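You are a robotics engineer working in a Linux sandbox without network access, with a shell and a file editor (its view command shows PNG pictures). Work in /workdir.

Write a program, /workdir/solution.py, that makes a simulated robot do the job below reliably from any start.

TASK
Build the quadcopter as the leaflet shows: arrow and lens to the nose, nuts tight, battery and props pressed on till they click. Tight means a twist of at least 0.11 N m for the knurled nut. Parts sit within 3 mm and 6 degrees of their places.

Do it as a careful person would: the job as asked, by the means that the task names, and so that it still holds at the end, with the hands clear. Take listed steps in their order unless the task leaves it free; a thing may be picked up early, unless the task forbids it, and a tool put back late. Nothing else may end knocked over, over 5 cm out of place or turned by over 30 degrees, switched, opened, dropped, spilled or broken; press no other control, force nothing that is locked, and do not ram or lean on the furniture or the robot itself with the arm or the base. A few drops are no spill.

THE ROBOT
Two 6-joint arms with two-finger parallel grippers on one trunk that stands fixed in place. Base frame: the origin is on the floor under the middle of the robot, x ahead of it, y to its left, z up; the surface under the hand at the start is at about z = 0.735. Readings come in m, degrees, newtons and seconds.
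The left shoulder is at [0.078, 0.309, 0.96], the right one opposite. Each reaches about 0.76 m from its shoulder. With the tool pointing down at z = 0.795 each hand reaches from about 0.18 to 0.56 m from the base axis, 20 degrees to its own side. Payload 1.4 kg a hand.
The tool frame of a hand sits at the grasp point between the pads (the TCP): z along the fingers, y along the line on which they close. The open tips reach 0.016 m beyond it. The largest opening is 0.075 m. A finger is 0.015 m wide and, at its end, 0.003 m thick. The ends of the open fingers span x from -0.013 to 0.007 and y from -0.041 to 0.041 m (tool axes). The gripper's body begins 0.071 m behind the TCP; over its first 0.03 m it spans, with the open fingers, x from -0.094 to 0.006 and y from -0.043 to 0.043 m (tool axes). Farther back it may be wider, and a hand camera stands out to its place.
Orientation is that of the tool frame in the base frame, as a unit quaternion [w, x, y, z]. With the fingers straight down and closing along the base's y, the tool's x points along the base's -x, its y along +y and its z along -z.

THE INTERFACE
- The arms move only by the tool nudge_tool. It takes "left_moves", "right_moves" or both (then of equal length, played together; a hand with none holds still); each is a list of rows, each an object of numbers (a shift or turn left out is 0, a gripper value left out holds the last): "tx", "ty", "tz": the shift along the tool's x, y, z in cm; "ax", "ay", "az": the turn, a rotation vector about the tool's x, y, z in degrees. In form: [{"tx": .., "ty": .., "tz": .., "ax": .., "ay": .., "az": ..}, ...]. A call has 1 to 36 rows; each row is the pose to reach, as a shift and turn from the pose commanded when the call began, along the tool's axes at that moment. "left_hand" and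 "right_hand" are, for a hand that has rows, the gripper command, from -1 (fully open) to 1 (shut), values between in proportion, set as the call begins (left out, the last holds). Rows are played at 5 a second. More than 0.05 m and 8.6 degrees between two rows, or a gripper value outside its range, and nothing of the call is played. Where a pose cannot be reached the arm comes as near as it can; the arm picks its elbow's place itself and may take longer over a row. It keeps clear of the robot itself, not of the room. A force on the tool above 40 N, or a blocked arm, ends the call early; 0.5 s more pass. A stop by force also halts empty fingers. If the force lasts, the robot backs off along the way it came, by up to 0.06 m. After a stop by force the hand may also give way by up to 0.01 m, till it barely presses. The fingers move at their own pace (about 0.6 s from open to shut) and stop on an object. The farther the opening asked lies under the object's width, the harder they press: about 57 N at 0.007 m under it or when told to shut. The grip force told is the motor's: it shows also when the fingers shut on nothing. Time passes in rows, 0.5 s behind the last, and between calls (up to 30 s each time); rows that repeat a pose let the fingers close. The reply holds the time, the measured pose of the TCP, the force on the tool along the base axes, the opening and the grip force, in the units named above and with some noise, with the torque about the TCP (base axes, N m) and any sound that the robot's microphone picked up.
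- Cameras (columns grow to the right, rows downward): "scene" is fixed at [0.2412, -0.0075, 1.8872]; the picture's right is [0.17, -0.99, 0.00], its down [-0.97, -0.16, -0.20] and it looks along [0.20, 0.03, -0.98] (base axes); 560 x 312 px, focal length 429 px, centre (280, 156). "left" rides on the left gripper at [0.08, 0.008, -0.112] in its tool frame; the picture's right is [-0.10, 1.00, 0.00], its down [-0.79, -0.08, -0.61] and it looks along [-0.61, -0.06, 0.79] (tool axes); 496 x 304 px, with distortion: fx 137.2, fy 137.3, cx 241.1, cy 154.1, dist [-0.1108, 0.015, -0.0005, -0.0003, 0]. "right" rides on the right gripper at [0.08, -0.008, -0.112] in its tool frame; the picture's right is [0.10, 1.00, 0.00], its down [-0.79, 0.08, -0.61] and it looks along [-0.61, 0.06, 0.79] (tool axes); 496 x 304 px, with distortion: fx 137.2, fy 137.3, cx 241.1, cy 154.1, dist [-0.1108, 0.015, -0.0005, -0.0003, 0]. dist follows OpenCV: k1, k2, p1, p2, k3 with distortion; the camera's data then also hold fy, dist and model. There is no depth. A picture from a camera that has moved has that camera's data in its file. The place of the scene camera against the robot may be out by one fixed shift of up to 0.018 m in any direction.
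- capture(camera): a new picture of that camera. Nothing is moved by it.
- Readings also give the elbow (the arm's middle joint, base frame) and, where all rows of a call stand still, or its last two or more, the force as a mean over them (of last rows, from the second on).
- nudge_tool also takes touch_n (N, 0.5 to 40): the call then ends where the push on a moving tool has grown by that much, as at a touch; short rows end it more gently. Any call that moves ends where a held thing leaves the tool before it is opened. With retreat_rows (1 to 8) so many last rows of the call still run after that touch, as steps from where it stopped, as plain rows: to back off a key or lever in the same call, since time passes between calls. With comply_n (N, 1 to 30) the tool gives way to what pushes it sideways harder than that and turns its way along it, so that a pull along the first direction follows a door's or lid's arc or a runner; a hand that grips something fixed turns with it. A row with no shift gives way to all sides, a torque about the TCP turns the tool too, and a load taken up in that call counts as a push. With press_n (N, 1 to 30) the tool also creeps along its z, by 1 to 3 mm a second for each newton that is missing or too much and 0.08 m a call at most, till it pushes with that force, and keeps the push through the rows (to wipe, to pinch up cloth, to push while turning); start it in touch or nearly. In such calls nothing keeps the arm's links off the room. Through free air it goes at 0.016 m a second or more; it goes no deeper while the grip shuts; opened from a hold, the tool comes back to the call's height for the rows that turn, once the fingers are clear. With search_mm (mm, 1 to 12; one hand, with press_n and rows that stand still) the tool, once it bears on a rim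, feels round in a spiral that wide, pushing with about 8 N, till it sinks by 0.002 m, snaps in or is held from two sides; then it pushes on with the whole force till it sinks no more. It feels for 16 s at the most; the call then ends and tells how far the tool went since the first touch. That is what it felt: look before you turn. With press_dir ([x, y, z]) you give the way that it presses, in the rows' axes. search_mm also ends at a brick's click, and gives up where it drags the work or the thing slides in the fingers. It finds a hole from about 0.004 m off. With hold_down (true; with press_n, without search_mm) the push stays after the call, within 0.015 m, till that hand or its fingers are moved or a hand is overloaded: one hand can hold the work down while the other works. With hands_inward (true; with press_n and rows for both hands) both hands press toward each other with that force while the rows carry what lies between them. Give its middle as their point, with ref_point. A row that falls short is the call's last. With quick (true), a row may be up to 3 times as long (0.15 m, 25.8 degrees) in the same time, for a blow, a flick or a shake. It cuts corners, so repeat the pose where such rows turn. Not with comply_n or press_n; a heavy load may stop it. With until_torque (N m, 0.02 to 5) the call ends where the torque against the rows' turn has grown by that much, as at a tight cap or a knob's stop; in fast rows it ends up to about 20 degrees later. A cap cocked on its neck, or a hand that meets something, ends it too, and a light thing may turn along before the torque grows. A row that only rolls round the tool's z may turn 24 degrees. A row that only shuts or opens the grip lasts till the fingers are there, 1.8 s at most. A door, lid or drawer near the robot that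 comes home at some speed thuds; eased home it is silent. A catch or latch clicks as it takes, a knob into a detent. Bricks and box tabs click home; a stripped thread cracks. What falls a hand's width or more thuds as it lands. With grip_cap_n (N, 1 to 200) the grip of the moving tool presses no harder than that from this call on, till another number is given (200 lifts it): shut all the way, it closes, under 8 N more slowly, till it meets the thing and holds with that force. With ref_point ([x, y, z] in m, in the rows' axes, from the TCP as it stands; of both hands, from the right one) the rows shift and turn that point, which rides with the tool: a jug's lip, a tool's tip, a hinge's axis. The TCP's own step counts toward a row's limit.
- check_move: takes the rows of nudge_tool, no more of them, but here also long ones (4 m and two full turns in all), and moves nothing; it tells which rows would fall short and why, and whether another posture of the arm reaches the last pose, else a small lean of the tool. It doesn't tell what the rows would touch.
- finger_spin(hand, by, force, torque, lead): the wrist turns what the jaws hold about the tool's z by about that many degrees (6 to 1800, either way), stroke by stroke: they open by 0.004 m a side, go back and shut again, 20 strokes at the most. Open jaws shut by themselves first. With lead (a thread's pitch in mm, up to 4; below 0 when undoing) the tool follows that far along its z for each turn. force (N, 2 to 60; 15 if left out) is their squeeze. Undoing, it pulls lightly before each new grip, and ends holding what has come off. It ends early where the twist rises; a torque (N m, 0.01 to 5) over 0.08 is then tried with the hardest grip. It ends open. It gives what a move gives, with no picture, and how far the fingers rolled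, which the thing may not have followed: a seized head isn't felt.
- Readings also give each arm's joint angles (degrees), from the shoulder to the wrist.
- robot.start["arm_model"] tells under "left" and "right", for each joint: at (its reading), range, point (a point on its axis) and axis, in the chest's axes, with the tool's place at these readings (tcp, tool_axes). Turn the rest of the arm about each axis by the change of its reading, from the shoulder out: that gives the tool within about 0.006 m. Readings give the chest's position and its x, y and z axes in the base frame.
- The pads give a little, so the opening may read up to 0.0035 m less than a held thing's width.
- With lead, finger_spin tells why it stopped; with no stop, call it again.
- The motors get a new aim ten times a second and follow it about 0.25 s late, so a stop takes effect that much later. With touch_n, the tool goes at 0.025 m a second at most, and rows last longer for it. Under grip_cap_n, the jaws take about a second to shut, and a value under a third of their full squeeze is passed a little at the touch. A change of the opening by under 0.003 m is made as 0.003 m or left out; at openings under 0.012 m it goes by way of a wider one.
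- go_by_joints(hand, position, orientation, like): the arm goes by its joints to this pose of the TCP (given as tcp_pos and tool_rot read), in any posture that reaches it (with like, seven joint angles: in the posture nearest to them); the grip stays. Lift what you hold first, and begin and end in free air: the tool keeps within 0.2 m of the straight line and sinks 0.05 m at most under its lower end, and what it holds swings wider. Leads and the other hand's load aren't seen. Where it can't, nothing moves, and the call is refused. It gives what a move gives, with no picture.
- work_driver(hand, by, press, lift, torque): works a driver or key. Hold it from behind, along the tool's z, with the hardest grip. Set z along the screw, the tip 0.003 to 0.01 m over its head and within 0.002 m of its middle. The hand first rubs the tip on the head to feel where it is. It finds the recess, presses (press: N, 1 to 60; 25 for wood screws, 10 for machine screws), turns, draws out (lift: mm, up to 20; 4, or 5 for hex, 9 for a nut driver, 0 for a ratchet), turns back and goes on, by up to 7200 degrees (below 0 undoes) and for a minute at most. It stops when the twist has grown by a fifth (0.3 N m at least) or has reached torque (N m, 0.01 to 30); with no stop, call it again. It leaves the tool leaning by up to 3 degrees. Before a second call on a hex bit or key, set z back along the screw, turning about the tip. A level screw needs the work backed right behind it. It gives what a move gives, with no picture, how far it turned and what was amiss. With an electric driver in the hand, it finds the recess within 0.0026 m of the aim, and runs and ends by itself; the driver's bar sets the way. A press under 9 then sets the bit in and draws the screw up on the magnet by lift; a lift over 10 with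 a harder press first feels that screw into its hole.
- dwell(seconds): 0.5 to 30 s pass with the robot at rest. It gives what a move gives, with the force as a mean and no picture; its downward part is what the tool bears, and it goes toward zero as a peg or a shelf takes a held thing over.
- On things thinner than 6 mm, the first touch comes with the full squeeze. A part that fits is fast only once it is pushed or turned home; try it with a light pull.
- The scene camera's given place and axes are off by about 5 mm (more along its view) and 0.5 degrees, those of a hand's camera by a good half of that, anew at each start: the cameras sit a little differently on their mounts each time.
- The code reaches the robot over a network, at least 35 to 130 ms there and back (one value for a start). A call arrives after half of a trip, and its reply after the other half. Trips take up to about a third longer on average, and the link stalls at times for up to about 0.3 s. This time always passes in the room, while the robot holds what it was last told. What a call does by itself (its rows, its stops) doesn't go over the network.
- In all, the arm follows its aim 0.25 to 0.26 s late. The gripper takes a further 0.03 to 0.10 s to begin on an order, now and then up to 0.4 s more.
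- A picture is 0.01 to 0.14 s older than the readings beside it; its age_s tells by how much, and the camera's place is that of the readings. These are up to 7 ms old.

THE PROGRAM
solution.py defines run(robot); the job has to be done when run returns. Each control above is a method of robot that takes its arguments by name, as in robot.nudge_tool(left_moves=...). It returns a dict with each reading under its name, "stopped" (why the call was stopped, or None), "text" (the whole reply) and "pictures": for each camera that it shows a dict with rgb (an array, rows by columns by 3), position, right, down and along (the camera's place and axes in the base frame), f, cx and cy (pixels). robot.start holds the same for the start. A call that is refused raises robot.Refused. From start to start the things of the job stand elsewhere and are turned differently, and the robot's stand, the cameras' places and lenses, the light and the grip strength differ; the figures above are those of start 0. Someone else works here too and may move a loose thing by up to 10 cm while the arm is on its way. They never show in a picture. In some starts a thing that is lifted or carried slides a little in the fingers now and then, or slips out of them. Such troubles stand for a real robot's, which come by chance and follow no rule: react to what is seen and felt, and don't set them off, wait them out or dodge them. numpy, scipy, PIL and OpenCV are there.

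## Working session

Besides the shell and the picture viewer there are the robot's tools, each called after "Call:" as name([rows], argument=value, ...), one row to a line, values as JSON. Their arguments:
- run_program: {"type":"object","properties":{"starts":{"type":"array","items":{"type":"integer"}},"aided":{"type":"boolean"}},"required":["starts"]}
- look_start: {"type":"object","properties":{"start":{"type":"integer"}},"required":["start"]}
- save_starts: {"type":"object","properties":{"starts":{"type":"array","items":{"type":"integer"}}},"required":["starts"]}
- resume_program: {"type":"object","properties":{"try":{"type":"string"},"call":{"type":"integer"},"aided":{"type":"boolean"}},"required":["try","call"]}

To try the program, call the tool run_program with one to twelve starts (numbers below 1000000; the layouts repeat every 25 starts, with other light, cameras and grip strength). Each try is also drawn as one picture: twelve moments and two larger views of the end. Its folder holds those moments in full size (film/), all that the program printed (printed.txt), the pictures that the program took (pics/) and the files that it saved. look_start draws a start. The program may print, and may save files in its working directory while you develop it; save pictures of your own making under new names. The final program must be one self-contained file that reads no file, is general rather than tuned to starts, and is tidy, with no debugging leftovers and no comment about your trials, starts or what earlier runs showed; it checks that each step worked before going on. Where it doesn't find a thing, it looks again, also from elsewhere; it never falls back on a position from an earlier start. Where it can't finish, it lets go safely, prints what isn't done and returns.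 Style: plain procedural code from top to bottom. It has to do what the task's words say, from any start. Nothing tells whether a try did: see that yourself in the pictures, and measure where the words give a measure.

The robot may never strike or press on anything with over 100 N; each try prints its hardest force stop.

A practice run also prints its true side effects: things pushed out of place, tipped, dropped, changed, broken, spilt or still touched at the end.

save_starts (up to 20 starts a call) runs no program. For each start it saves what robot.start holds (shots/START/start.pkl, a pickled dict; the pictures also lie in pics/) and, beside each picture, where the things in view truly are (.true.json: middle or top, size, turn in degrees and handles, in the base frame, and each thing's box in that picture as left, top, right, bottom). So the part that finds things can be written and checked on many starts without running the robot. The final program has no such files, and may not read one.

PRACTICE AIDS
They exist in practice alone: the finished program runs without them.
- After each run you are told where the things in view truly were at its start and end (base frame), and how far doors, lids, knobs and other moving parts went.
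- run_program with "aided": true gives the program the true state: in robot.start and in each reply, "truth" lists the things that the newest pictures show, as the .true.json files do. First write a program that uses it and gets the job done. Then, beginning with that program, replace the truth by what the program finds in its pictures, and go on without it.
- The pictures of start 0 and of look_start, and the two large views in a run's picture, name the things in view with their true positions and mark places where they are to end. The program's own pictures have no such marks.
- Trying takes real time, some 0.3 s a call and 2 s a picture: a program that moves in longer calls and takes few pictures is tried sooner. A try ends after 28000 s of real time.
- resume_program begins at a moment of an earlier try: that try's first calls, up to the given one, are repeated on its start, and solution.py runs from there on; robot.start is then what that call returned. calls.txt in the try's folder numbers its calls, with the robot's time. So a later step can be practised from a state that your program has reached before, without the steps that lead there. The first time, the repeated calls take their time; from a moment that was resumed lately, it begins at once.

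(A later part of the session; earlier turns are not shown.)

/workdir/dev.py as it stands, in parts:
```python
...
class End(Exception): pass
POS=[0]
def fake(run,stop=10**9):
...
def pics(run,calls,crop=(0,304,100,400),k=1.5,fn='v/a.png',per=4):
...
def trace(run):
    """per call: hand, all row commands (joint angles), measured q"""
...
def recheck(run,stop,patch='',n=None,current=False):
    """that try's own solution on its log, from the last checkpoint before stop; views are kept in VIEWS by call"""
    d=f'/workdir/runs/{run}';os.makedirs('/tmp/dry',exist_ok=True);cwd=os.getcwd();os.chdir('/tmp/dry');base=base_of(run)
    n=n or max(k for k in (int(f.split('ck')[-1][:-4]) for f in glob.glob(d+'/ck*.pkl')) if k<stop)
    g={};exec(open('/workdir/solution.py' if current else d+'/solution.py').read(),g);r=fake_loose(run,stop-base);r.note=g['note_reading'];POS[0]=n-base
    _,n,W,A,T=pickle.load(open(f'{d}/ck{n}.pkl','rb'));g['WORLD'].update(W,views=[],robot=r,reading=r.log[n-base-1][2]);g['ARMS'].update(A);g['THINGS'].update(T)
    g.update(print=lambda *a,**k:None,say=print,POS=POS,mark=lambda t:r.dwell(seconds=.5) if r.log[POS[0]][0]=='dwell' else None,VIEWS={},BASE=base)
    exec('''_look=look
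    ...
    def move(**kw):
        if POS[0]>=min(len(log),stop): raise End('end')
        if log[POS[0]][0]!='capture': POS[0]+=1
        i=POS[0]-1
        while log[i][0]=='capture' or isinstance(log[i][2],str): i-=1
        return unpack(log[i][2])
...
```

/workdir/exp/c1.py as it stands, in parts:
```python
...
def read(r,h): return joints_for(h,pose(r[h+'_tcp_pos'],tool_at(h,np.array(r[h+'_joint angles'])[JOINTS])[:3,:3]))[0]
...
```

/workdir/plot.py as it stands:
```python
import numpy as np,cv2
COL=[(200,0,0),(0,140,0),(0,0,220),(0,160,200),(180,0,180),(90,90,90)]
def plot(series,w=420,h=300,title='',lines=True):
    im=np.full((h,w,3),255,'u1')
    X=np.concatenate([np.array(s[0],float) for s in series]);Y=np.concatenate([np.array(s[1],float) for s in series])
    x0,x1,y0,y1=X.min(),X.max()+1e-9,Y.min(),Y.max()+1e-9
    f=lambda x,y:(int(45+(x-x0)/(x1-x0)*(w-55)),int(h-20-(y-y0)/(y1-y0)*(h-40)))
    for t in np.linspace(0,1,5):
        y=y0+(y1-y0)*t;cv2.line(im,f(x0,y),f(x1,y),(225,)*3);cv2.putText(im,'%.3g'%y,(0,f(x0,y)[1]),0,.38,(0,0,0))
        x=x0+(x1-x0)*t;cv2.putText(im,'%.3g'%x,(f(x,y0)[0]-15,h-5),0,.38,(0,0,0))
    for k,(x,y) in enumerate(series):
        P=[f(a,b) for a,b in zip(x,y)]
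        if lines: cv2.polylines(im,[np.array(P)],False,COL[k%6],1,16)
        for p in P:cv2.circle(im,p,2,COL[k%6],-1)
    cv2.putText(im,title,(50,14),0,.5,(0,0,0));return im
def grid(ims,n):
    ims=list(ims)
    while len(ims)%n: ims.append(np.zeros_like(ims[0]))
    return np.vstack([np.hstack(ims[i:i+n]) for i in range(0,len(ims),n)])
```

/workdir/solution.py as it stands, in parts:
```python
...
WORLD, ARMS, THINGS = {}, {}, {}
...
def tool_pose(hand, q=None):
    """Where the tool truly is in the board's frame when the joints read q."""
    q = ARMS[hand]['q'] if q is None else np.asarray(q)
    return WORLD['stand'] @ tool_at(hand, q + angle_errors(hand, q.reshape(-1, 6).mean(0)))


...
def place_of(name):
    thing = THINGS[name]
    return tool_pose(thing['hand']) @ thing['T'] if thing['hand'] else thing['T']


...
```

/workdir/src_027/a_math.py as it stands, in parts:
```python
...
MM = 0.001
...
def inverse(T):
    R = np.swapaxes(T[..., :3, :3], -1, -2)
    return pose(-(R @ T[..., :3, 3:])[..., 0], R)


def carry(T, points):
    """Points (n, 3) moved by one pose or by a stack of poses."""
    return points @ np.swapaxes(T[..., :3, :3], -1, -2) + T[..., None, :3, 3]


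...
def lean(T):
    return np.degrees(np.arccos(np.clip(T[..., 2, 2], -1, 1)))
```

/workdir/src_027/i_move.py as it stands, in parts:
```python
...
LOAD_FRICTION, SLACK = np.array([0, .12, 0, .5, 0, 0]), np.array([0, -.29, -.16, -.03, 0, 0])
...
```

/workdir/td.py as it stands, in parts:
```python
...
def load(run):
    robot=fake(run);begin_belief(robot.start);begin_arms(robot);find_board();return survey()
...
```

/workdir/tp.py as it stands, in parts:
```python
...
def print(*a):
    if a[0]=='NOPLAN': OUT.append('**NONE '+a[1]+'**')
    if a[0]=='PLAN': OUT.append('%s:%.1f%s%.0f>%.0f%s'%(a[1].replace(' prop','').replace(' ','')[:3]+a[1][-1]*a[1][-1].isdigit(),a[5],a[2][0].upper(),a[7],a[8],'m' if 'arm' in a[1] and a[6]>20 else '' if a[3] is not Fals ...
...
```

View /workdir/v/a.png

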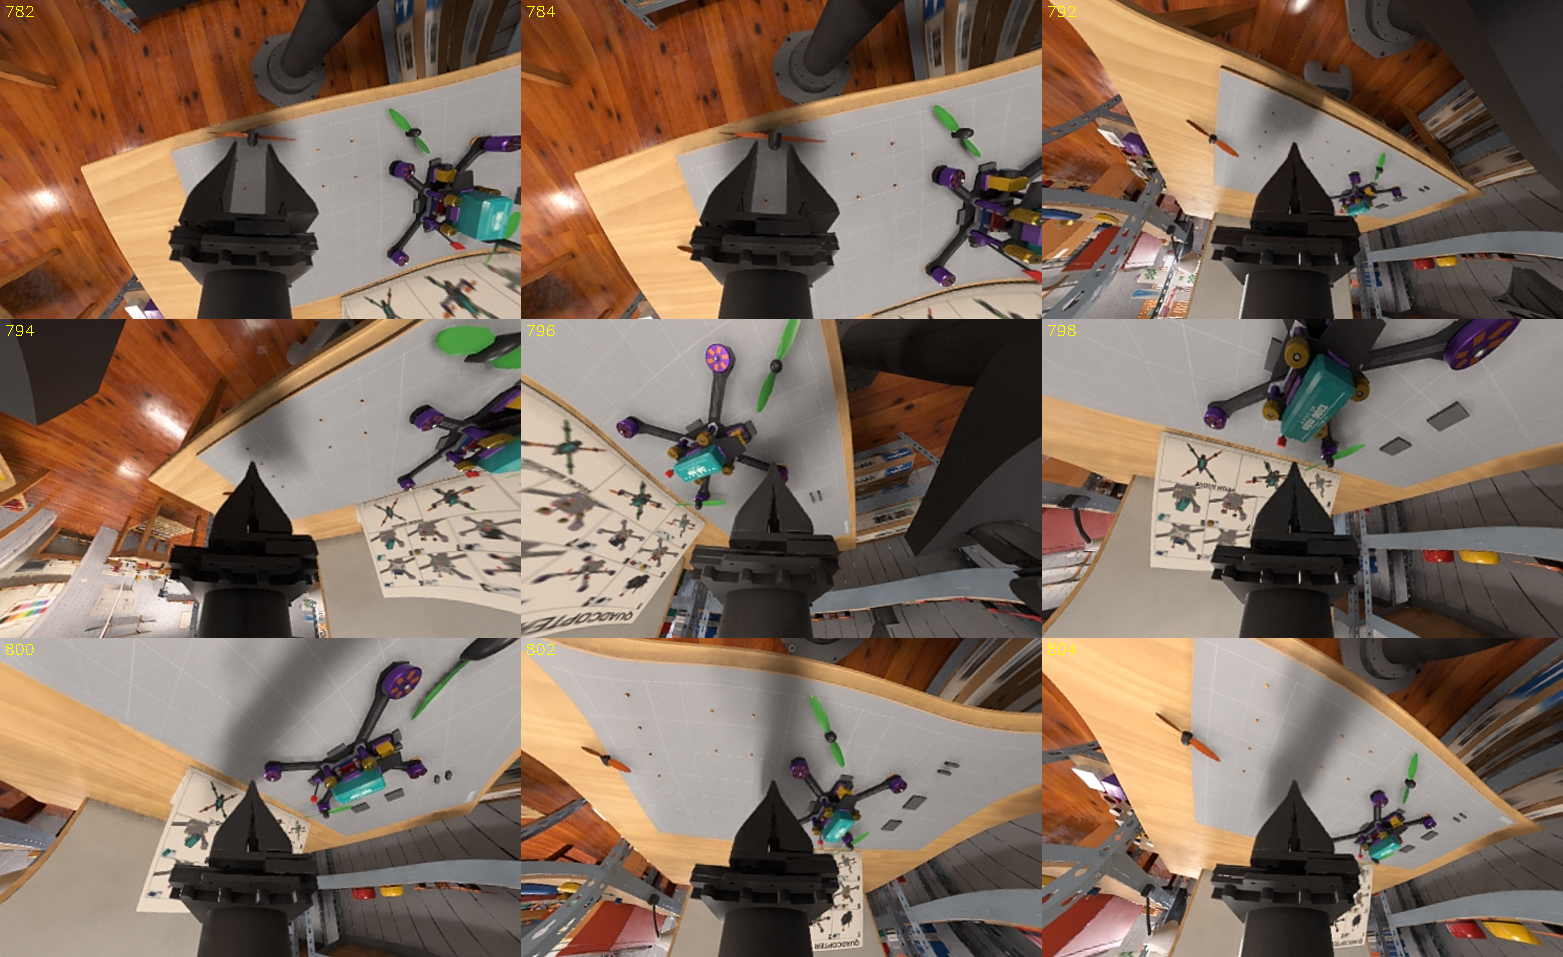

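```bash
cd /workdir && cat > /tmp/q.py <<'E'
exec(open('/workdir/dev.py').read())
rows=[]
for d in sorted(glob.glob('runs/02[67]_*')):
    run=d.split('/')[1];tr=trace(run);log=fake(run).log
    for i,(n,k,r) in enumerate(log):
        if k.get('grip_cap_n')==10:
            j=i
            while log[j][0]!='capture': j-=1
            if j in tr and log[j-2][0]=='capture' and i-j<6 and j+2 in tr:
                seq=[tr[c] for c in [j]+list(range(j+2,i+1)) if c in tr]
                h=seq[0][0]
                rows.append((run,j,h,[(s[1][-1]-SLACK-s[2]) for s in seq],[s[2] for s in seq],[s[1] for s in seq],tr[j-2][2] if j-2 in tr else None))
pickle.dump(rows,open('/tmp/desc.pkl','wb'))
print(len(rows),np.bincount([len(r[3]) for r in rows]))
A=np.array([r[3][0] for r in rows]);B=np.array([r[3][1] for r in rows])
mv=np.array([r[4][1]-r[4][0] for r in rows])
for j in range(6):
    m=abs(mv[:,j])>.4
    print(j,'moving',m.sum(),'rmsA %.2f rmsB %.2f corr %.2f slope %.2f'%(A[m,j].std(),B[m,j].std(),np.corrcoef(A[m,j],B[m,j])[0,1],np.polyfit(A[m,j],B[m,j],1)[0]),'meanA %.2f meanB %.2f'%(A[m,j].mean(),B[m,j].mean()),
      '| still rmsA %.2f rmsB %.2f corr %.2f'%(A[~m,j].std(),B[~m,j].std(),np.corrcoef(A[~m,j],B[~m,j])[0,1]))
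E
timeout 550 python3 /tmp/q.py; grep -h "^\[[0-9]*\] down" runs/02[67]_*/out.txt | wc -l
```

```text
749 [  0   0 553 144  16  36]
0 moving 8 rmsA 0.19 rmsB 0.05 corr -0.24 slope -0.06 meanA 0.01 meanB -0.02 | still rmsA 0.12 rmsB 0.12 corr 0.79
1 moving 748 rmsA 0.21 rmsB 0.23 corr 0.23 slope 0.25 meanA 0.19 meanB 0.26 | still rmsA 0.00 rmsB 0.00 corr nan
2 moving 688 rmsA 0.34 rmsB 0.35 corr 0.26 slope 0.27 meanA 0.05 meanB 0.01 | still rmsA 0.29 rmsB 0.25 corr 0.17
3 moving 748 rmsA 0.26 rmsB 0.33 corr 0.18 slope 0.23 meanA -0.04 meanB -0.06 | still rmsA 0.00 rmsB 0.00 corr nan
4 moving 73 rmsA 0.19 rmsB 0.29 corr -0.47 slope -0.71 meanA 0.02 meanB -0.01 | still rmsA 0.14 rmsB 0.12 corr 0.65
5 moving 85 rmsA 0.25 rmsB 0.25 corr -0.68 slope -0.68 meanA 0.00 meanB 0.00 | still rmsA 0.14 rmsB 0.13 corr 0.58
1024
numpy/lib/_function_base_impl.py:3057: RuntimeWarning: Degrees of freedom <= 0 for slice
  c = cov(x, y, rowvar, dtype=dtype)
numpy/lib/_function_base_impl.py:2914: RuntimeWarning: divide by zero encountered in divide
  c *= np.true_divide(1, fact)
numpy/lib/_function_base_impl.py:2914: RuntimeWarning: invalid value encountered in multiply
  c *= np.true_divide(1, fact)
```

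```bash
cd /workdir && sed -n '/======== development harness/,$p' solution.py | head -70; cat > /tmp/g1.py <<'E'
exec(open('/workdir/dev.py').read())
import re
fake_loose=lambda run,stop: fake(run,stop)
out=[]
for run in sys.argv[2:]:
    txt=open(f'/workdir/runs/{run}/out.txt').read()
    m=re.search(r'\[(\d+)\] MARK green',txt);e=re.search(r'\[(\d+)\] MARK (check|end)',txt)
    if not m: continue
    g=recheck(run,int(e[1]),n=int(m[1]),patch='''
REC=[]
_take=take;_grip=grip;_rd=reach_down
def take(name,move):
    global CUR
    CUR={'name':name,'call':POS[0],'width':move['width'],'grasp':move['grasp']}
    r=_take(name,move);CUR['ok']=r;CUR['held']=bool(THINGS[name]['hand']);CUR['end']=POS[0]
    if 'T' in CUR: REC.append(CUR)
    return r
def grip(hand,width):
    CUR.update(T=place_of(CUR['name']).copy(),tool=tool_pose(hand))
    r=_grip(hand,width);CUR['opening']=ARMS[hand]['opening'];return r
''')
    out+=[{**r,'run':run} for r in g['REC']];print(run,len(g['REC']),flush=True)
    pickle.dump(out,open(sys.argv[1],'wb'))
E
cd /workdir; (timeout 570 python3 /tmp/g1.py /tmp/ga.pkl $(cd runs; ls -d 026_*) > /tmp/ga.log 2>&1 &  timeout 570 python3 /tmp/g1.py /tmp/gb.pkl $(cd runs; ls -d 027_*) > /tmp/gb.log 2>&1; wait); cat /tmp/ga.log /tmp/gb.log | cut -c1-150
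```

```text
# ======== development harness
import pickle, time, traceback, types, builtins, glob, os
_LOG = []
_T0 = time.time()
_BASE = [0]
TW = np.array([1e3] * 3 + [57.3] * 3)
def _short(x):
    if isinstance(x, (np.ndarray, tuple, list)): return '(' + ' '.join(_short(v) for v in x) + ')'
    return ('%.0f' if abs(x) > 20 else '%.1f' if abs(x) > 1 else '%.2f') % x if isinstance(x, (float, np.floating)) else str(x)
def print(*a, **k):
    open('out.txt', 'a').write('[%d] ' % (len(_LOG) + _BASE[0]) + ' '.join(map(_short, a)) + '\n')
dbg = lambda *a: print(*a)
def _pack(r):
    r = dict(r)
    if r.get('pictures'):
        r['pictures'] = {c: {**p, 'rgb': cv2.imencode('.png', p['rgb'])[1]} for c, p in r['pictures'].items()}
    return r
def _proxy(robot):
    def wrap(name):
        def call(**kw):
            t0 = time.time()
            if t0 - _T0 > 9300: raise RuntimeError('real-time cap of the practice harness')
            try: r = getattr(robot, name)(**kw)
            except robot.Refused as e:
                _LOG.append((name, kw, str(e))); raise
            _LOG.append((name, kw, {**_pack(r), 'real': time.time() - t0}))
            for line in r.get('text', '').splitlines():
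                if name != 'capture' and not line.startswith(('left_', 'right_', 'time_s', 'chest', 'stops so', 'left joints', 'right joints', 'truth')): print('TEXT', line[:170])
            return r
        return call
    return types.SimpleNamespace(start=robot.start, Refused=robot.Refused, **{n: wrap(n) for n in
        ('nudge_tool', 'capture', 'go_by_joints', 'check_move', 'finger_spin', 'dwell')})
def _key(r): return np.r_[r['time_s'] / 1000, r['left_tcp_pos'], r['right_tcp_pos']]
def mark(tag):
    if _LOG and _LOG[-1][0] == 'capture': note_reading(WORLD['robot'].dwell(seconds=.5))
    n = len(_LOG) + _BASE[0]
    things = {k: {a: b for a, b in t.items() if a != 'tops'} for k, t in THINGS.items()}
    pickle.dump((_key(WORLD['reading']), n, {k: v for k, v in WORLD.items() if k not in ('robot', 'bare', 'views', 'reading')}, ARMS, things), open('ck%d.pkl' % n, 'wb'))
    print('MARK', tag, 't=%.0f real=%.0f' % (WORLD['reading']['time_s'], time.time() - _T0))
def resumed(robot):
    if robot.start['time_s'] < 1: return False
    cks = [(np.abs(pickle.load(open(f, 'rb'))[0] - _key(robot.start)).max(), f) for f in glob.glob('/workdir/runs/*/ck*.pkl')]
    d, f = min(cks); _, n, W, A, T = pickle.load(open(f, 'rb'))
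    WORLD.update({'clicks': 0, **W}, robot=robot, views=[]); ARMS.update(A); THINGS.update(T); _BASE[0] = n
    note_reading(robot.start); print('RESUMED', f, d * 1e3); open('from.txt', 'w').write(f)
    return True
_run = run
def run(robot):
    np.set_printoptions(precision=2, suppress=True, linewidth=200)
    try: _run(_proxy(robot))
    except Exception: print(traceback.format_exc()); builtins.print(traceback.format_exc()[-600:])
    finally:
        pickle.dump((_pack(robot.start), _LOG), open('log.pkl', 'wb'))
        print('real %.0f s cpu %.0f s' % (time.time() - _T0, time.process_time()))
026_start127 6
diverged at 857: nudge_tool logged, go_by_joints asked
026_start133 3
diverged at 921: capture logged, go_by_joints asked
026_start134 3
diverged at 823: nudge_tool logged, go_by_joints asked
026_start135 8
026_start139 6
026_start140 7
diverged at 707: nudge_tool logged, go_by_joints asked
026_start144 1
diverged at 834: capture logged, go_by_joints asked
026_start146 0
diverged at 816: nudge_tool logged, go_by_joints asked
026_start148 1
027_start136 7
027_start137 6
diverged at 768: nudge_tool logged, go_by_joints asked
027_start138 2
diverged at 748: nudge_tool logged, go_by_joints asked
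027_start141 2
diverged at 627: nudge_tool logged, go_by_joints asked
027_start143 1
diverged at 832: nudge_tool logged, go_by_joints asked
027_start147 3
027_start150 6
diverged at 808: nudge_tool logged, go_by_joints asked
027_start151 3
```

```bash
cd /workdir && cat > /tmp/q.py <<'E'
exec(open('/workdir/dev.py').read())
import re
R=pickle.load(open('/tmp/ga.pkl','rb'))+pickle.load(open('/tmp/gb.pkl','rb'))
for r in R:
    if lean(r['T'])<40: continue
    G=inverse(r['T'])@r['tool'];P=r['grasp']
    pts=np.array([[-4.5,0,16],[5.8,0,16],[-9.5,0,7],[6.7,0,7]])*MM
    print(r['run'],r['call'],round(lean(r['T'])),'w',r['width']*1e3,'plan z',(carry(P,pts)[:,2]*1e3).round(1),'got',(carry(G,pts)[:,2]*1e3).round(1),'tipheight %.1f'%(carry(r['tool'],pts)[:,2].min()*1e3-r['T'][2,3]*1e3),'op %.1f'%(r['opening']*1e3),r['held'],r['ok'])
n=dict()
for d in sorted(glob.glob('runs/02[567]_*')):
    L=open(d+'/out.txt').read().split('PLAN ')
    for b in L[1:]:
        if 'prop' not in b[:12] and 'nut' not in b[:4]: continue
        m=re.search(r'there\? \S+ \S+ \S+ \(\(\S+ (\S+)',b)
        if not m or '] down' not in b: continue
        kind=('prop' if 'prop' in b[:12] else 'nut','side' if 60<float(m[1])<120 else 'up' if float(m[1])<60 else 'over')
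        first=re.search(r'not between|met something|lifted',b)
        if not first: continue
        n.setdefault(kind,[]).append(first[0])
import collections
for k,v in n.items(): print(k,collections.Counter(v))
E
python3 /tmp/q.py
```

```text
026_start127 702 96 w 14.400000000000002 plan z [ 7.6 14.9 10.4 21.9] got [ 4.6 11.7  7.5 18.8] tipheight -6.5 op 14.0 True True
026_start133 844 93 w 14.400000000000002 plan z [ 9.  17.9  9.2 23.2] got [ 9.5 18.4  9.7 23.7] tipheight -6.3 op 13.4 True True
026_start134 764 92 w 14.400000000000002 plan z [17.3  7.6 25.1  9.8] got [18.2  8.5 26.  10.8] tipheight -6.3 op 13.3 True True
026_start135 664 89 w 14.400000000000002 plan z [16.5  7.6 25.4 11.3] got [17.5  8.6 26.4 12.3] tipheight -6.3 op 13.5 True True
026_start135 710 88 w 14.400000000000002 plan z [19.1  9.  25.6  9.7] got [18.3  8.1 24.7  8.8] tipheight -7.1 op 13.5 True True
026_start135 751 88 w 20.0 plan z [10. 10. 10. 10.] got [9.8 9.8 9.8 9.7] tipheight -6.0 op 18.6 True True
026_start135 765 92 w 14.400000000000002 plan z [ 7.6 15.5  9.6 22. ] got [ 7.  14.8  8.9 21.3] tipheight -7.4 op 13.5 True True
026_start135 812 88 w 20.0 plan z [10. 10. 10. 10.] got [9.1 9.1 9.1 9.2] tipheight -6.0 op 18.6 True True
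026_start139 878 87 w 14.400000000000002 plan z [17.3  7.6 25.1  9.8] got [18.1  8.4 25.9 10.6] tipheight -5.8 op 13.4 True True
026_start139 916 92 w 14.400000000000002 plan z [16.5  7.6 25.4 11.3] got [13.5  4.6 22.4  8.5] tipheight -5.5 op 0.1 False False
026_start140 745 87 w 14.400000000000002 plan z [ 7.6 15.5  9.6 22. ] got [ 9.1 16.9 11.  23.4] tipheight -6.9 op 12.6 True True
026_start140 836 87 w 14.400000000000002 plan z [18.9  9.  26.1 10.5] got [18.7  8.7 25.8 10.1] tipheight -5.5 op 13.3 True True
026_start140 880 89 w 14.400000000000002 plan z [16.   7.6 25.3 12. ] got [18.8 10.3 28.  14.7] tipheight -5.9 op 13.4 True True
026_start144 697 89 w 14.400000000000002 plan z [19.3  9.  25.   8.9] got [18.6  8.4 24.4  8.3] tipheight -7.7 op 13.3 True True
026_start148 806 90 w 14.400000000000002 plan z [16.5  7.6 25.4 11.3] got [19.2 10.2 28.  13.9] tipheight -6.2 op 13.5 True True
027_start136 661 88 w 14.400000000000002 plan z [ 9.  16.9 11.  23.4] got [ 9.1 17.  11.  23.4] tipheight -7.1 op 13.3 True True
027_start136 882 91 w 14.400000000000002 plan z [16.9  7.6 25.3 10.6] got [17.   7.6 25.3 10.6] tipheight -6.4 op 13.6 True True
027_start137 717 93 w 14.400000000000002 plan z [19.1  9.  25.6  9.7] got [19.4  9.2 25.9  9.9] tipheight -7.4 op 13.4 True True
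027_start137 806 94 w 14.400000000000002 plan z [ 9.  18.3  8.3 23. ] got [ 7.2 16.6  6.6 21.2] tipheight -7.4 op 13.6 True True
027_start138 758 89 w 14.400000000000002 plan z [16.   7.6 25.3 12. ] got [17.1  8.7 26.4 13.1] tipheight -5.9 op 13.5 True True
027_start141 733 88 w 14.400000000000002 plan z [16.   7.6 25.3 12. ] got [10.4  2.  19.7  6.5] tipheight -5.7 op 13.4 True True
027_start143 617 88 w 14.400000000000002 plan z [16.5  7.6 25.4 11.3] got [17.2  8.3 26.  12. ] tipheight -6.0 op 13.7 True True
027_start147 778 89 w 14.400000000000002 plan z [ 7.6 14.2 11.3 21.7] got [ 7.6 14.2 11.3 21.7] tipheight -5.9 op 13.5 True True
027_start147 820 88 w 14.400000000000002 plan z [17.3  7.6 25.1  9.8] got [19.   9.3 26.7 11.4] tipheight -6.6 op 13.5 True True
027_start150 695 90 w 14.400000000000002 plan z [ 7.6 14.2 11.3 21.7] got [ 6.5 13.  10.3 20.6] tipheight -6.5 op 13.5 True True
027_start150 778 90 w 14.400000000000002 plan z [16.7  7.6 25.3 11. ] got [19.2 10.1 27.8 13.4] tipheight -6.8 op 0.0 False False
027_start150 864 88 w 14.400000000000002 plan z [17.7  7.6 24.2  8.3] got [19.   8.8 25.4  9.4] tipheight -5.1 op 13.3 True True
027_start151 728 93 w 14.400000000000002 plan z [ 9.  17.4 10.1 23.3] got [ 7.4 15.8  8.6 21.7] tipheight -6.8 op 14.0 True True
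027_start151 798 88 w 20.0 plan z [10. 10. 10. 10.] got [10.2 10.1 10.2 10.2] tipheight -8.1 op 18.9 True True
('nut', 'up') Counter({'lifted': 148, 'not between': 3})
('prop', 'side') Counter({'lifted': 117, 'not between': 10, 'met something': 7})
('prop', 'up') Counter({'lifted': 141, 'met something': 3})
('nut', 'side') Counter({'lifted': 14, 'met something': 2, 'not between': 1})
('prop', 'over') Counter({'lifted': 2, 'met something': 1})
```

```bash
cd /workdir && cat > /tmp/q.py <<'E'
exec(open('/workdir/dev.py').read())
tr=trace('027_start147')
for c in range(414,430):
    if c in tr:
        h,cmd,q,rep=tr[c];print(c,h,len(cmd),'first',cmd[0],'last',cmd[-1],'peak',cmd[-3],'q',q,rep[h+'_wrist_force'],rep['stopped'],rep[h+'_elbow'])
pics('027_start147',[416,420],crop=(0,304,0,496),k=1.5,per=2)
E
python3 /tmp/q.py; grep -h "round" runs/02[567]_*/out.txt | sed -E 's/.*round (left|right) ([0-9.]+) ([0-9.]+) \(([^)]*)\) \([^)]*\) \(([^)]*)\)/\1 \2 \3 \4 \5/' | awk '{e=int($9/5)*5; n[e]++; if ($6>4||$6<-4||$4*$4+$5*$5>25) b[e]++} END{for(e in n) print e,n[e],b[e]+0}' | sort -n; cat src/e_arm.py
```

```text
414 left 11 first [28.94 46.91 72.98 35.44 87.97 -6.44] last [28.94 45.61 68.82 42.3  87.97 -6.44] peak [28.94 44.06 68.02 43.26 87.97 -6.44] q [28.82 45.59 69.   42.51 87.81 -6.48] [-0.3, 0.5, 0.2] None [0.2431, 0.1989, 1.1452]
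415 left 21 first [28.94 45.61 68.82 42.3  87.97 -6.44] last [ 29.3   67.85  29.72  81.87 103.85  75.56] peak [ 29.58  66.15  30.52  81.15 104.61  76.29] q [ 29.16  67.22  30.35  81.12 103.9   75.66] [-0.6, 0.7, -0.2] None [0.29, 0.1718, 1.0621]
417 left 10 first [ 29.56  70.44  27.23  83.25 103.85  74.78] last [ 29.28  67.77  36.3   75.23 103.85  75.51] peak [ 29.56  66.06  37.1   74.51 103.85  74.78] q [ 29.16  67.15  34.9   76.25 103.9   75.36] [-1.2, 0.6, 0.4] None [0.29, 0.1718, 1.0621]
418 left 6 first [ 29.28  68.76  31.97  78.71 103.85  75.51] last [ 29.28  67.44  30.43  79.94 103.85  75.51] peak [ 29.28  69.14  29.63  80.66 103.85  75.51] q [ 29.2   68.06  31.99  79.25 103.9   75.4 ] [-1.4, 1.0, -0.1] None [0.2919, 0.1709, 1.058]
419 left 7 first [ 29.28  70.36  26.62  83.47 103.85  75.51] last [ 29.28  68.82  27.67  82.85 103.85  75.51] peak [ 29.28  67.12  28.47  82.14 103.85  75.51] q [ 29.2   70.3   25.53  83.97 103.9   75.4 ] [0.0, -0.5, 0.0] None [0.294, 0.1689, 1.0501]
421 left 10 first [ 29.54  65.32  32.52  80.18 103.85  76.21] last [ 29.26  66.57  38.78  74.19 103.85  75.48] peak [ 29.54  64.87  39.58  73.48 103.85  76.21] q [ 29.22  65.35  39.85  73.81 103.9   75.72] [1.2, -0.2, 0.1] None [0.2869, 0.1731, 1.0691]
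422 left 7 first [ 29.26  66.24  37.52  75.91 103.85  75.48] last [ 29.26  66.24  35.04  78.28 103.85  75.48] peak [ 29.26  66.24  34.24  79.   103.85  75.48] q [ 29.22  66.42  36.09  77.79 103.9   75.72] [0.3, -0.5, 0.2] None [0.288, 0.1719, 1.067]
423 left 7 first [ 29.26  68.34  30.82  82.29 103.85  75.48] last [ 29.26  69.12  27.28  83.14 103.85  75.49] peak [ 29.26  67.42  28.08  82.43 103.85  74.76] q [ 29.16  69.08  26.35  83.27 103.9   75.26] [1.6, -0.1, 0.1] None [0.293, 0.17, 1.054]
425 left 10 first [ 29.26  65.91  31.    80.74 104.83  76.21] last [ 29.26  66.95  37.78  74.49 104.08  75.48] peak [ 29.26  65.25  38.58  73.78 104.83  76.21] q [ 29.17  66.24  36.83  75.32 104.2   75.77] [-0.3, 1.5, 0.4] None [0.2881, 0.173, 1.067]
426 left 6 first [ 29.26  66.95  33.99  77.78 104.08  75.48] last [ 29.26  66.34  32.57  79.   104.08  75.48] peak [ 29.26  68.04  31.77  79.72 104.08  75.48] q [ 29.23  67.68  31.69  79.44 104.2   75.73] [-1.7, 1.4, -0.6] None [0.291, 0.1709, 1.06]
427 left 7 first [ 29.26  69.62  28.09  82.25 104.08  75.48] last [ 29.26  69.42  26.47  83.46 104.05  75.51] peak [ 29.26  67.71  27.27  82.75 103.29  74.78] q [ 29.22  69.26  26.26  83.19 103.8   75.52] [0.6, -0.5, 0.4] None [0.293, 0.1698, 1.0531]
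429 left 10 first [ 29.26  65.05  32.69  79.94 104.83  75.51] last [ 29.26  66.28  39.    73.93 104.08  75.51] peak [ 29.26  64.59  39.79  73.22 104.83  75.51] q [ 29.14  65.39  38.34  74.68 104.1   75.54] [-0.5, -0.5, 0.4] None [0.2869, 0.1731, 1.0701]
30 1 1
35 20 20
40 14 9
45 43 7
50 44 7
55 14 1
60 20 3
65 10 0
70 1 1
75 6 2
80 3 0
85 5 0
90 5 2
95 3 1
# ---------------------------------------------------------------- the arms' geometry

SIDE = {'left': 1, 'right': -1}
JOINTS = [0, 1, 3, 4, 5, 6]
LOWEST = np.array([-100, -60, 29, -85, 18, -116.0])
HIGHEST = np.array([100, 114, 160, 85, 162, 116.0])
UPPER_ARM, FOREARM, ELBOW_STEP, WRIST_LINK = 0.264, 0.245, 0.06, 0.074
WRIST_IN_TOOL = np.array([-0.044, 0, -0.1663])
PAD = np.array([0.6, 0, 9]) * MM
DOWN = np.diag([-1.0, 1, -1])


def shoulder(hand):
    return np.array([0.06, 0.3 * SIDE[hand], 0.96])


def chain(hand, q):
    """For joint angles in degrees: a point on each joint's axis, the axes, and the tool's pose (base frame)."""
    s, q = SIDE[hand], np.moveaxis(np.asarray(q, float), -1, 0)
    R1 = turn(2, -s * q[0])
    R2, R3, R4 = (R1 @ turn(1, a) for a in (q[1], q[1] + q[2] - 90, q[1] + q[2] + q[3] - 180))
    R6 = R4 @ turn(0, s * (q[4] - 90)) @ turn(2, s * q[5]) @ DOWN
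    p2 = shoulder(hand) + 0.02 * R1[..., 0]
    p3 = p2 + UPPER_ARM * R2[..., 2]
    p4 = p3 + R3 @ [FOREARM, 0, ELBOW_STEP]
    p5 = p4 - WRIST_LINK * R4[..., 2]
    points = np.stack([p2 - 0.02 * R1[..., 0], p2, p3, p4, p5, p5], -2)
    axes = np.stack([-s * R1[..., 2], R1[..., 1], R1[..., 1], R1[..., 1], s * R4[..., 0], -s * R6[..., 2]], -2)
    return points, axes, pose(p5 - R6 @ WRIST_IN_TOOL, R6)


def tool_at(hand, q):
    return chain(hand, q)[2]


def joint_slopes(hand, q, point=None):
    """How a point of the tool (its TCP if none is given) shifts and turns for each degree of each joint."""
    points, axes, T = chain(hand, q)
    point = T[:3, 3] if point is None else point
    return np.radians(np.c_[np.cross(axes, point - points), axes]).T


def joints_for(hand, T):
    """Joint angles for tool poses; one out of reach gets a stretched elbow."""
    s, R = SIDE[hand], T[..., :3, :3]
    wrist = T[..., :3, 3] + R @ WRIST_IN_TOOL - shoulder(hand)
    swing = heading(wrist)
    R = turn(2, -swing) @ R @ DOWN
    pitch = np.arctan2(R[..., 0, 2], R[..., 2, 2])
    pitch -= 2 * np.pi * (pitch > 2)
    side = -np.arcsin(np.clip(R[..., 1, 2], -1, 1))
    roll = np.arctan2(R[..., 1, 0], R[..., 1, 1])
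    x = np.hypot(wrist[..., 0], wrist[..., 1]) - 0.02 + WRIST_LINK * np.sin(pitch)
    z = wrist[..., 2] + WRIST_LINK * np.cos(pitch)
    lower = np.hypot(FOREARM, ELBOW_STEP)
    bend = np.arccos(np.clip((x * x + z * z - UPPER_ARM ** 2 - lower ** 2) / (2 * UPPER_ARM * lower), -1, 1))
    q2 = np.arctan2(x, z) - np.arctan2(lower * np.sin(bend), UPPER_ARM + lower * np.cos(bend))
    q3 = bend + np.arctan2(ELBOW_STEP, FOREARM)
    q4 = pitch - q2 - q3 + np.pi
    return np.degrees(np.stack([-s * np.radians(swing), q2, q3, q4, np.pi / 2 + s * side, s * roll], -1))


def spare(q):
    """The degrees that joint angles keep from their useful limits."""
    return np.minimum(q - LOWEST, HIGHEST - q).min(-1)


def weight_torques(hand, q):
    """About what the links' weight puts on each joint, in N m."""
    points, axes, T = chain(hand, q)
    centres = np.r_[(points[1:4] + points[2:5]) / 2, carry(T, np.array([[-0.044, 0, -0.146], [-0.035, 0, -0.095]]))]
    weights = np.outer([1.47, 0.98, 0.47, 0.4, 0.6], -9.81 * UP)
    return np.array([(np.cross(centres - points[j], weights)[max(j - 1, 0):] @ axes[j]).sum() for j in range(6)])
```

View /workdir/v/a.png

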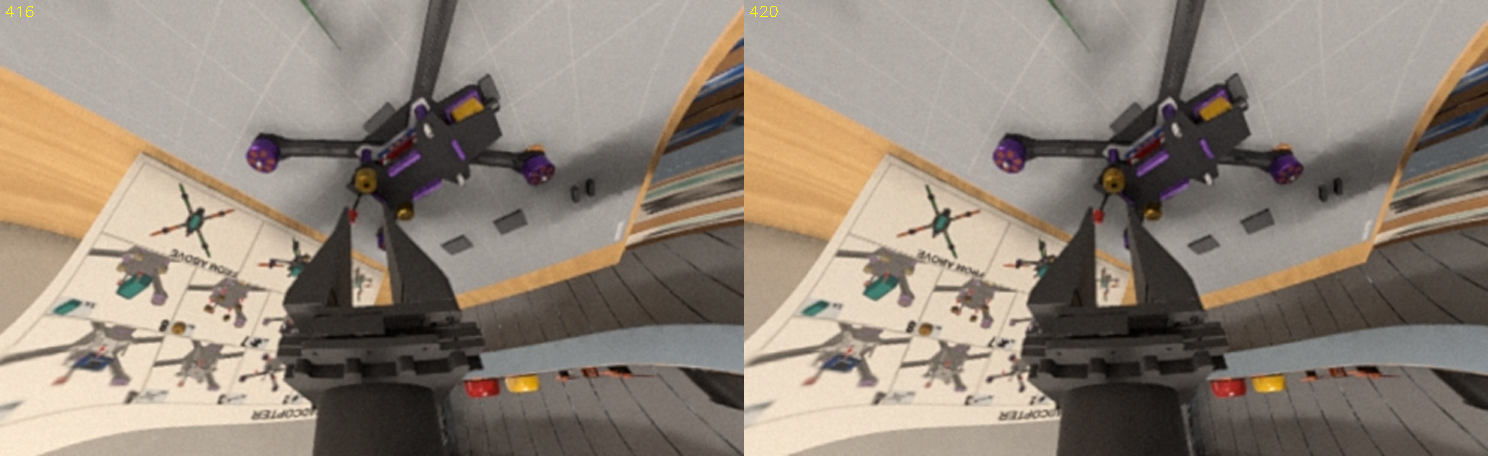

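```bash
cd /workdir && cat odd.py | head -30; for r in runs/027_*; do echo "== $r"; grep -E "not between|met something|NOPLAN|UPSIDE|hemmed|has moved|else is in|not where|thud|blocked|force|out of reach|left the tool|slid" $r/out.txt | grep -vE "cut short|square" | sed -E 's/ \(.*//; s/TEXT //; s/stopped in row [0-9]+//' | cut -c1-48 | tr '\n' ';' | cut -c1-900; echo; done
```

```text
import sys,re
def odd(run,upto='nut 1'):
    out=[];dips=0;cur=''
    for l in open(f'/workdir/runs/{run}/out.txt'):
        l=re.sub(r'(?<![\d])0\.(\d\d)',r'.\1',l.rstrip());n=l[1:l.find(']')];w=l.split()[1:]
        if not w: continue
        if 'dipped' in l: dips+=1;continue
        if w[0] in('seen','tuned') or 'has slid' in l:
            if 'has slid' in l: cur+=' slid@'+n
            continue
        if dips: cur+=' D%d'%dips;dips=0
        if w[0]=='MARK':
            out.append(cur);cur='%s@%s:'%(' '.join(w[1:-2]),n)
            if upto and 'MARK '+upto in l: break
        elif w[0]=='PLAN':
            m=re.search(r'PLAN (.*) (left|right) (False|\(.*\)) (\d+) \S+ (\S+) (\S+) (\S+)',l)
            cur+=' |%s%s%s w%.0f t%.0f/%.0f'%('' if cur.startswith(m[1]+'@') else m[1]+' ',m[2][0],'~'+m[4] if m[3]=='False' else '',float(m[5]),float(m[6]),float(m[7]))
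        elif w[0]=='there?':
            if float(w[2])<.55 or float(w[3])<.3: cur+=' ?%s(%s %s %s)'%(n,w[2],w[3],' '.join(w[4:]).replace('(','').replace(')',''))
        elif w[0]=='lifted':
            if float(w[2])<.5: cur+=' L'+w[2]
        elif w[0]=='seated?':
            if float(w[2])<.5 or max(abs(float(x.strip('()'))) for x in w[3:6])>1.8: cur+=' S%s(%s)'%(n,' '.join(w[2:]))
        elif 'not between' in l: cur+=' LOST@'+n
        elif w[0]=='NOPLAN': cur+=' NOPLAN@'+n
        elif w[0]=='TEXT' and 'torque' not in l: cur+=' T@%s[%s]'%(n,re.sub(r'stopped in row \d+ \(\w+ hand\): ','',l[l.find('TEXT')+5:])[:28])
        elif w[0]=='pressed': cur+=' P'+w[1]
        elif w[0]=='round': cur+=' R(%s z%s)'%(' '.join(w[2:4]),w[6])
        elif 'not where' in l: cur+=' OFF@'+n
        elif w[0] in('Not','The','Traceback'): cur+=' '+' '.join(w)[:120]
== runs/027_start136

== runs/027_start137
[233] clamp has slid in the fingers;[233] NOPLAN clamp right;[752] ;

== runs/027_start138
[418] ;

== runs/027_start141
[628] ;[630] battery is not between the fingers;[747] orange prop 2 has slid in the fingers;

== runs/027_start143
[656] ;[658] ;[771] ;[772] orange prop 1 is not between the fingers;

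== runs/027_start147
[226] camera has slid in the fingers;[272] ;[274] deck is not between the fingers;[392] NOPLAN nut 3 None;[396] NOPLAN nut 3 None;[440] the arm is not where it was sent;[489] the arm is not where it was sent;[508] the arm is not where it was sent;[523] NOPLAN nut 3 None;[527] NOPLAN nut 3 None;[587] NOPLAN nut 3 None;[604] nut 3 is not between the fingers;[636] the fingers have met something beside nut ;

== runs/027_start150
[788] heard: thud, thud;[790] orange prop 1 is not between the fingers;[903] ;

== runs/027_start151
[796] the fingers have met something beside oran;

== runs/027_start153
[84] ;[85] arm 3 is not between the fingers;[228] clamp has slid in the fingers;[799] ;[801] ;[874] ;

== runs/027_start155
[158] ;[160] arm 3 is not between the fingers;[307] the fingers are hemmed in 31 36 30;

== runs/027_start156
[52] green prop 1 is not between the fingers;[64] the fingers have met something beside green;[76] green prop 1 is not between the fingers;[109] ;[111] arm 2 is not between the fingers;[159] ;[160] arm 2 is not between the fingers;[286] ;[287] arm 1 is not between the fingers;[708] nut 1 has slid in the fingers;[824] battery has slid in the fingers;

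== runs/027_start157
[507] ;[508] nut 2 is not between the fingers;[511] right hand out of reach, approached as far;[513] right hand out of reach, approached as far;[515] right hand out of reach, approached as far;[721] ;[723] battery is not between the fingers;
```

```bash
cd /workdir && python3 odd.py "" 027_start137 027_start147 027_start156 027_start157 027_start153 2>&1 | cut -c1-420; sed -n '/MARK nut 3/,/MARK battery/p' runs/027_start147/out.txt | sed -n '89,125p' | grep -v "cut short" | cut -c1-150
```

```text
== 027_start137
   arm 1@43: |driver l~2 w44 t10/10 |nut 2 l~2 w16 t15/15 |orange prop 2 r~2 w14 t37/36 |r w16 t45/45 D1
   arm 3@115: |l~2 w16 t5/5 |r w16 t45/45 D1
   arm 2@182: |l~2 w16 t0/0 |r w16 t40/40 D1
   clamp@224: |r w46 t30/30 slid@233 NOPLAN@233 |r w46 t30/30 D3
   camera@292: |l~2 w20 t25/25 |r w20 t20/20 D6
   autopilot@341: |l~2 w41 t25/25 |l~2 w41 t25/25 ?349(.00 -.21 ) |l w41 t45/45 L.42 |l w41 t45/45 D4
   battery@691: |r w32 t25/25 D1 P16 T@712[heard: snap] P24
   green prop 2@717: |r~2 w14 t13/54 |l w14 t45/45 D1 P16 P24 T@752[heard: snap] T@752[the arm was blocked; the com] P31
   orange prop 2@758: |r w14 t35/35 D2 P16 T@778[heard: snap] P24
   green prop 1@783: |r w14 t5/5 D1 T@801[heard: snap] P16
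   orange prop 1@806: |r~2 w14 t29/39 ?821(.12 -.10 .51 .29 11.3 36) |l w14 t10/10 D1 P16 T@842[heard: snap] P24
   end@1146: The quadcopter is built.
== 027_start147
   arm 3@41: |green prop 2 r~3 w20 t8/9 |l w16 t30/30 D1
   camera@214: |l w20 t25/25 slid@226 D1
   deck@259: |r w44 t40/40 T@272[the held thing left the tool] |r~2 w44 t39/40 LOST@274 |r~2 w44 t28/15 ?280(.39 .54 .53 23 .56 1.2) |r~2 w44 t28/15 ?286(.42 .53 .80 .54 15.8 23) |r~2 w44 t20/20 |l w44 t20/20 D1
   nut 3@386: |l w16 t20/20 ?388(.35 .95 .52 59 13.8 141) NOPLAN@392 NOPLAN@396 |nut 4 l w16 t25/25 ?398(.54 .84 .85 .18 .93 31) D1 R(155 15.0 z16.1)) R(155 15.0 z10.8)) R(155 15.0 z15.3)) R(155 15.0 z16.0)) S431(.96 (.46 -.09 4.8 -.00 .00 -.05)) R(155 15.0 z14.0)) R(155 15.0 z13.6)) OFF@440 R(155 15.0 z10.6)) R(155 15.0 z11.7)) S450(1.00 (.48 .02 4.7 .00 .01 .04)) R(155 15.0 z13.7)) R(155 15.0 z13.2)) R(155 15.0 z12
   nut 3@523: NOPLAN@523 NOPLAN@527 |nut 1 r w16 t25/25 D1 R(220 10.0 z2.0))
   nut 3@587: NOPLAN@587 |r~2502 w16 t51/29 ?595(.65 .14 .17 90 7.8 28) LOST@604 |l w16 t20/20 ?612(.26 .92 .93 .01 .43 15.0) |l w16 t20/20 ?618(.26 .88 .56 90 8.4 97) |l w16 t20/20 ?624(.25 .99 .95 .02 .72 15.0) |l w16 t20/20 ?630(.26 .92 .55 90 8.6 118) |r w16 t30/30 ?642(.79 -.13 .12 90 10.4 90) |l w16 t20/20 ?651(.26 .93 .58 90 8.4 97) |r w16 t30/30 ?659(.87 -.16 .08 90 10.3 90) L.47 |r w16 t31/31 D3 R(225 .00 z2
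   battery@732: |r~2 w32 t0/0 |r~2 w32 t1/0 |l w32 t15/15 D1 P16 T@773[heard: snap] P24
   green prop 2@778: |r~2 w14 t49/40 |l w14 t25/25 D2 P16 P24 T@815[heard: snap] P31
   orange prop 1@820: |r~2 w14 t18/44 |r w14 t30/30 D2 T@861[heard: snap] P16
   green prop 1@866: |r~2 w14 t26/51 |r w14 t5/5 D2 P16 T@907[heard: snap] P24
   orange prop 2@912: |r~3 w20 t1/1 |l~2 w14 t49/40 |l w14 t0/0 D2 P16 T@962[heard: snap] P24
   end@1108: Not done: nut 4.
== 027_start156
   arm 2@41: |green prop 1 r~2 w14 t38/36 LOST@52 |green prop 1 r~2 w14 t28/48 |green prop 1 l~2 w14 t51/40 LOST@76 |green prop 1 r~2 w14 t36/55 |r w16 t45/45 T@109[the held thing left the tool] |r~2 w16 t45/45 LOST@111 |r w16 t40/40 T@159[the held thing left the tool] LOST@160 |r w16 t35/35 D1
   arm 4@193: |l~2 w16 t0/0 |r w16 t40/40 D3
   arm 1@250: |l~2 w16 t45/45 ?266(.49 .28 .52 1.1 186 173) |r w16 t10/10 ?274(.18 -.04 .14 .35 12.7 1.8) |r w16 t25/25 T@286[the held thing left the tool] LOST@287 |r w16 t10/10 D1
   arm 3@319: |l~2 w16 t0/0 |l w16 t25/25 D3
   clamp@367: |r w46 t30/30 ?371(.40 .12 .33 .64 3.4 .86) |r w46 t29/30 D3
   autopilot@456: |l~2 w41 t16/20 |r w41 t25/25 D1
   deck@494: |r~2 w44 t10/10 |r w44 t25/25 D1
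   nut 1@686: |r w16 t20/20 L.39 |r w16 t20/20 slid@708 D5 R(215 10.0 z1.8))
   nut 3@756: |r w16 t25/25 D1 R(220 10.0 z-.06)) S812(.49 (-.22 -.16 -.00 .00 .00 .39))
   battery@813: |r w32 t25/25 slid@824 D1 P16 T@836[heard: snap] P24
   green prop 1@841: |l w14 t40/40 D2 T@861[heard: snap] P16
   orange prop 1@866: |r w14 t30/30 D2 T@891[heard: snap] P16
   green prop 2@896: |r~2 w14 t6/59 |r w14 t5/5 D2 P16 T@936[heard: snap] P24
   orange prop 2@941: |r~2 w14 t18/56 |l w14 t10/10 D2 P16 T@979[heard: snap] P24
   end@1162: The quadcopter is built.
== 027_start157
   arm 1@43: |driver r~2 w44 t5/5 |autopilot r~2 w41 t30/30 |r w16 t45/45 D1
   arm 4@97: |l~2 w16 t5/5 ?113(.54 .70 .70 .24 .14 .23) |r w16 t20/20 D3
   arm 2@175: |l~2 w16 t5/5 |r w16 t5/5 D1
   clamp@215: |r w46 t15/15 D3 P6 S252(.95 (-1.2 .23 2.2 -.07 .66 .02))
   nut 4@374: |r w16 t20/20 |r w16 t20/20 ?380(.00 -.13 ) |r w16 t20/20 D1 R(220 10.0 z2.6))
   nut 2@499: |r w16 t10/10 T@507[the held thing left the tool] LOST@508 T@511[right hand out of reach, app] T@513[right hand out of reach, app] T@515[right hand out of reach, app] |r w16 t10/10 D12 R(225 .00 z2.1)) S608(.47 (-.20 -.22 -.01 -.00 .00 .89))
   nut 3@609: |r~3 w16 t6/6 |l~2 w16 t40/37 |r~2 w16 t10/55 |l~2 w16 t41/37 ?648(.19 -.03 .01 .01 2.6 134) |r w16 t10/10 D1 R(230 .00 z1.8))
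   battery@710: |r w32 t10/10 T@721[the held thing left the tool] |r~2 w32 t8/10 LOST@723 |r w32 t10/10 D1 P16 T@749[heard: snap] P24
   green prop 2@754: |r~2 w14 t29/46 |r w14 t30/30 D1 P16 T@789[heard: snap] P24
   orange prop 1@794: |r~3 w20 t11/9 ?796(.90 .27 .28 90 .37 2.8) ?808(.87 .29 .29 90 .18 .19) |l~2 w14 t45/31 |r w14 t10/10 D2 T@850[heard: snap] P16
   green prop 1@855: |r w14 t1/0 D1 P16 T@874[heard: snap] P24
   orange prop 2@879: |r~3 w20 t4/4 ?894(.89 .29 .29 91 .45 .97) |l~2 w14 t42/36 |l w14 t10/10 D1 P16 T@933[heard: snap] P24
   end@1292: The quadcopter is built.
== 027_start153
   arm 3@43: |driver l~2 w44 t3/5 |green prop 1 r~2 w14 t46/45 |l w16 t45/45 T@84[the held thing left the tool] LOST@85 |l w16 t45/45 D1
   arm 4@117: |l~2 w16 t0/0 |r w16 t50/50 D1
   arm 1@188: |l~2 w28 t40/40 ?190(.22 .11 .46 .35 26 27) |l w16 t45/45 D1
   clamp@218: |l w46 t30/30 slid@228 |l~2 w46 t30/41 |l w46 t30/30 ?235(.81 .27 .28 .21 .84 .20) D1
   camera@285: |l w31 t30/30 D6
   autopilot@327: |l~2 w41 t17/10 |l w41 t35/35 D1
   deck@365: |r~2 w28 t35/35 |l w44 t40/40 D1
   nut 3@497: |l w16 t25/25 D1 R(135 25 z-.09)) S563(.42 (-.23 -.31 -.00 -.00 -.00 .40))
   battery@732: |r~2 w32 t35/35 |l w32 t30/30 D1 P16 T@774[heard: snap] P24
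   green prop 1@779: |l w14 t40/40 D1 P16 P24 T@799[the arm was blocked; the com] P31 T@801[heard: snap] T@801[the arm was blocked; the com] P38
   orange prop 1@807: |r w14 t51/50 ?811(.67 .16 .17 .34 1.1 179) L.45 |r w14 t51/50 D2 P16 T@831[heard: snap] P24
   green prop 2@836: |r~2 w14 t4/59 |r w14 t20/20 D1 P16 P24 P31 T@874[heard: snap] T@874[the arm was blocked; the com] P38
   orange prop 2@880: |r~2 w14 t5/5 |l w14 t10/10 D2 P16 P24 T@923[heard: snap] P31
   end@1267: The quadcopter is built.
[587] MARK nut 3 t=1520 real=3030
[587] NOPLAN nut 3 None
[591] PLAN nut 3 right False 2502 7.3 16.5 51 29
[595] there? 19.0 0.65 0.14 ((0.17 90 (7.8 28)))
[598] down (-0.23 -3.6 -2.2 -0.71 0.38 -0.07) (0.40 -0.39 1.0) (56 40 118 -19.4 52 -49)
[599] down (0.01 -1.5 -2.0 -1.0 0.88 -0.29) (-0.89 -0.32 -0.11) (56 40 119 -20 52 -49)
[600] down (-1.4 -2.4 -2.6 -0.81 0.46 0.13) (0.21 -0.19 -0.40) (56 40 119 -19.6 52 -49)
[604] nut 3 is not between the fingers
[610] PLAN nut 3 left (-29 29) 1 3.4 16.5 20.0 20
[612] there? 22 0.26 0.92 ((0.93 0.01 (0.43 15.0)))
[616] PLAN nut 3 left (-29 29) 1 3.4 16.5 20 20
[618] there? 22 0.26 0.88 ((0.56 90 (8.4 97)))
[622] PLAN nut 3 left (-29 29) 1 3.4 16.5 20.0 20
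[624] there? 23 0.25 0.99 ((0.95 0.02 (0.72 15.0)))
[628] PLAN nut 3 left (-29 29) 1 3.4 16.5 20 20
[630] there? 22 0.26 0.92 ((0.55 90 (8.6 118)))
[633] down (0.08 0.19 -2.0 0.01 -0.05 -0.06) (-0.81 -0.12 0.79) (28 42 110 50 80 23)
[634] down (-2.3 2.1 -3.4 0.47 0.60 -0.09) (0.06 0.60 1.8) (28 41 110 49 80 23)
[635] down (3.9 -2.3 -0.05 -0.06 -0.17 0.24) (-0.92 0.68 0.49) (28 42 111 49 80 23)
[636] the fingers have met something beside nut 3
[638] PLAN nut 3 right (-29 29) 1 4.4 16.5 30 30
[642] there? 9.9 0.79 -0.13 ((0.12 90 (10.4 90)))
[649] PLAN nut 3 left (-29 29) 1 3.9 16.5 20 20
[651] there? 22 0.26 0.93 ((0.58 90 (8.4 97)))
[655] PLAN nut 3 right (-29 29) 1 4.4 16.5 30 30
[659] there? 10.3 0.87 -0.16 ((0.08 90 (10.3 90)))
[662] down (2.0 -1.9 -3.7 -0.59 -0.28 0.00) (-0.57 -1.5 0.59) (61 63 58 64 59 -106)
[663] down (-0.31 -1.4 -5.3 -0.56 -0.03 -0.34) (0.49 -0.69 1.8) (61 64 58 65 59 -106)
[664] down (1.5 -1.3 -2.7 -0.33 -0.64 0.25) (-0.60 -0.51 1.3) (61 64 58 64 59 -105)
[669] lifted (8.0 0.47 0.09) 14.7 (3.2 0.64)
[669] PLAN nut 3 right (-29 29) 1 1.5 16.5 31 31
[671] over (26 0.63 5.3) (1121 0.88 13.7) (3.3 -3.1 21 -0.27 0.10 -0.54) (44 54 59 38 75 -25)
[673]  seen (26 0.75 5.1) (1088 0.88 21) (0.00 0.00)
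[677]   tuned 4 (0.33 0.00 0.09) (0.68 0.86 5.0 0.75 0.51 -0.11)
[678]   dipped (0.11 0.45 1.1 0.54 0.73 -0.11) (0.87 0.62 1.1)
[679]   dipped (0.21 1.1 0.57 0.54 0.73 -0.01) (-1.5 -1.8 1.5)
[681]  seen (26 0.73 8.4) (1151 0.88 9.2) (-0.00 0.00)
```

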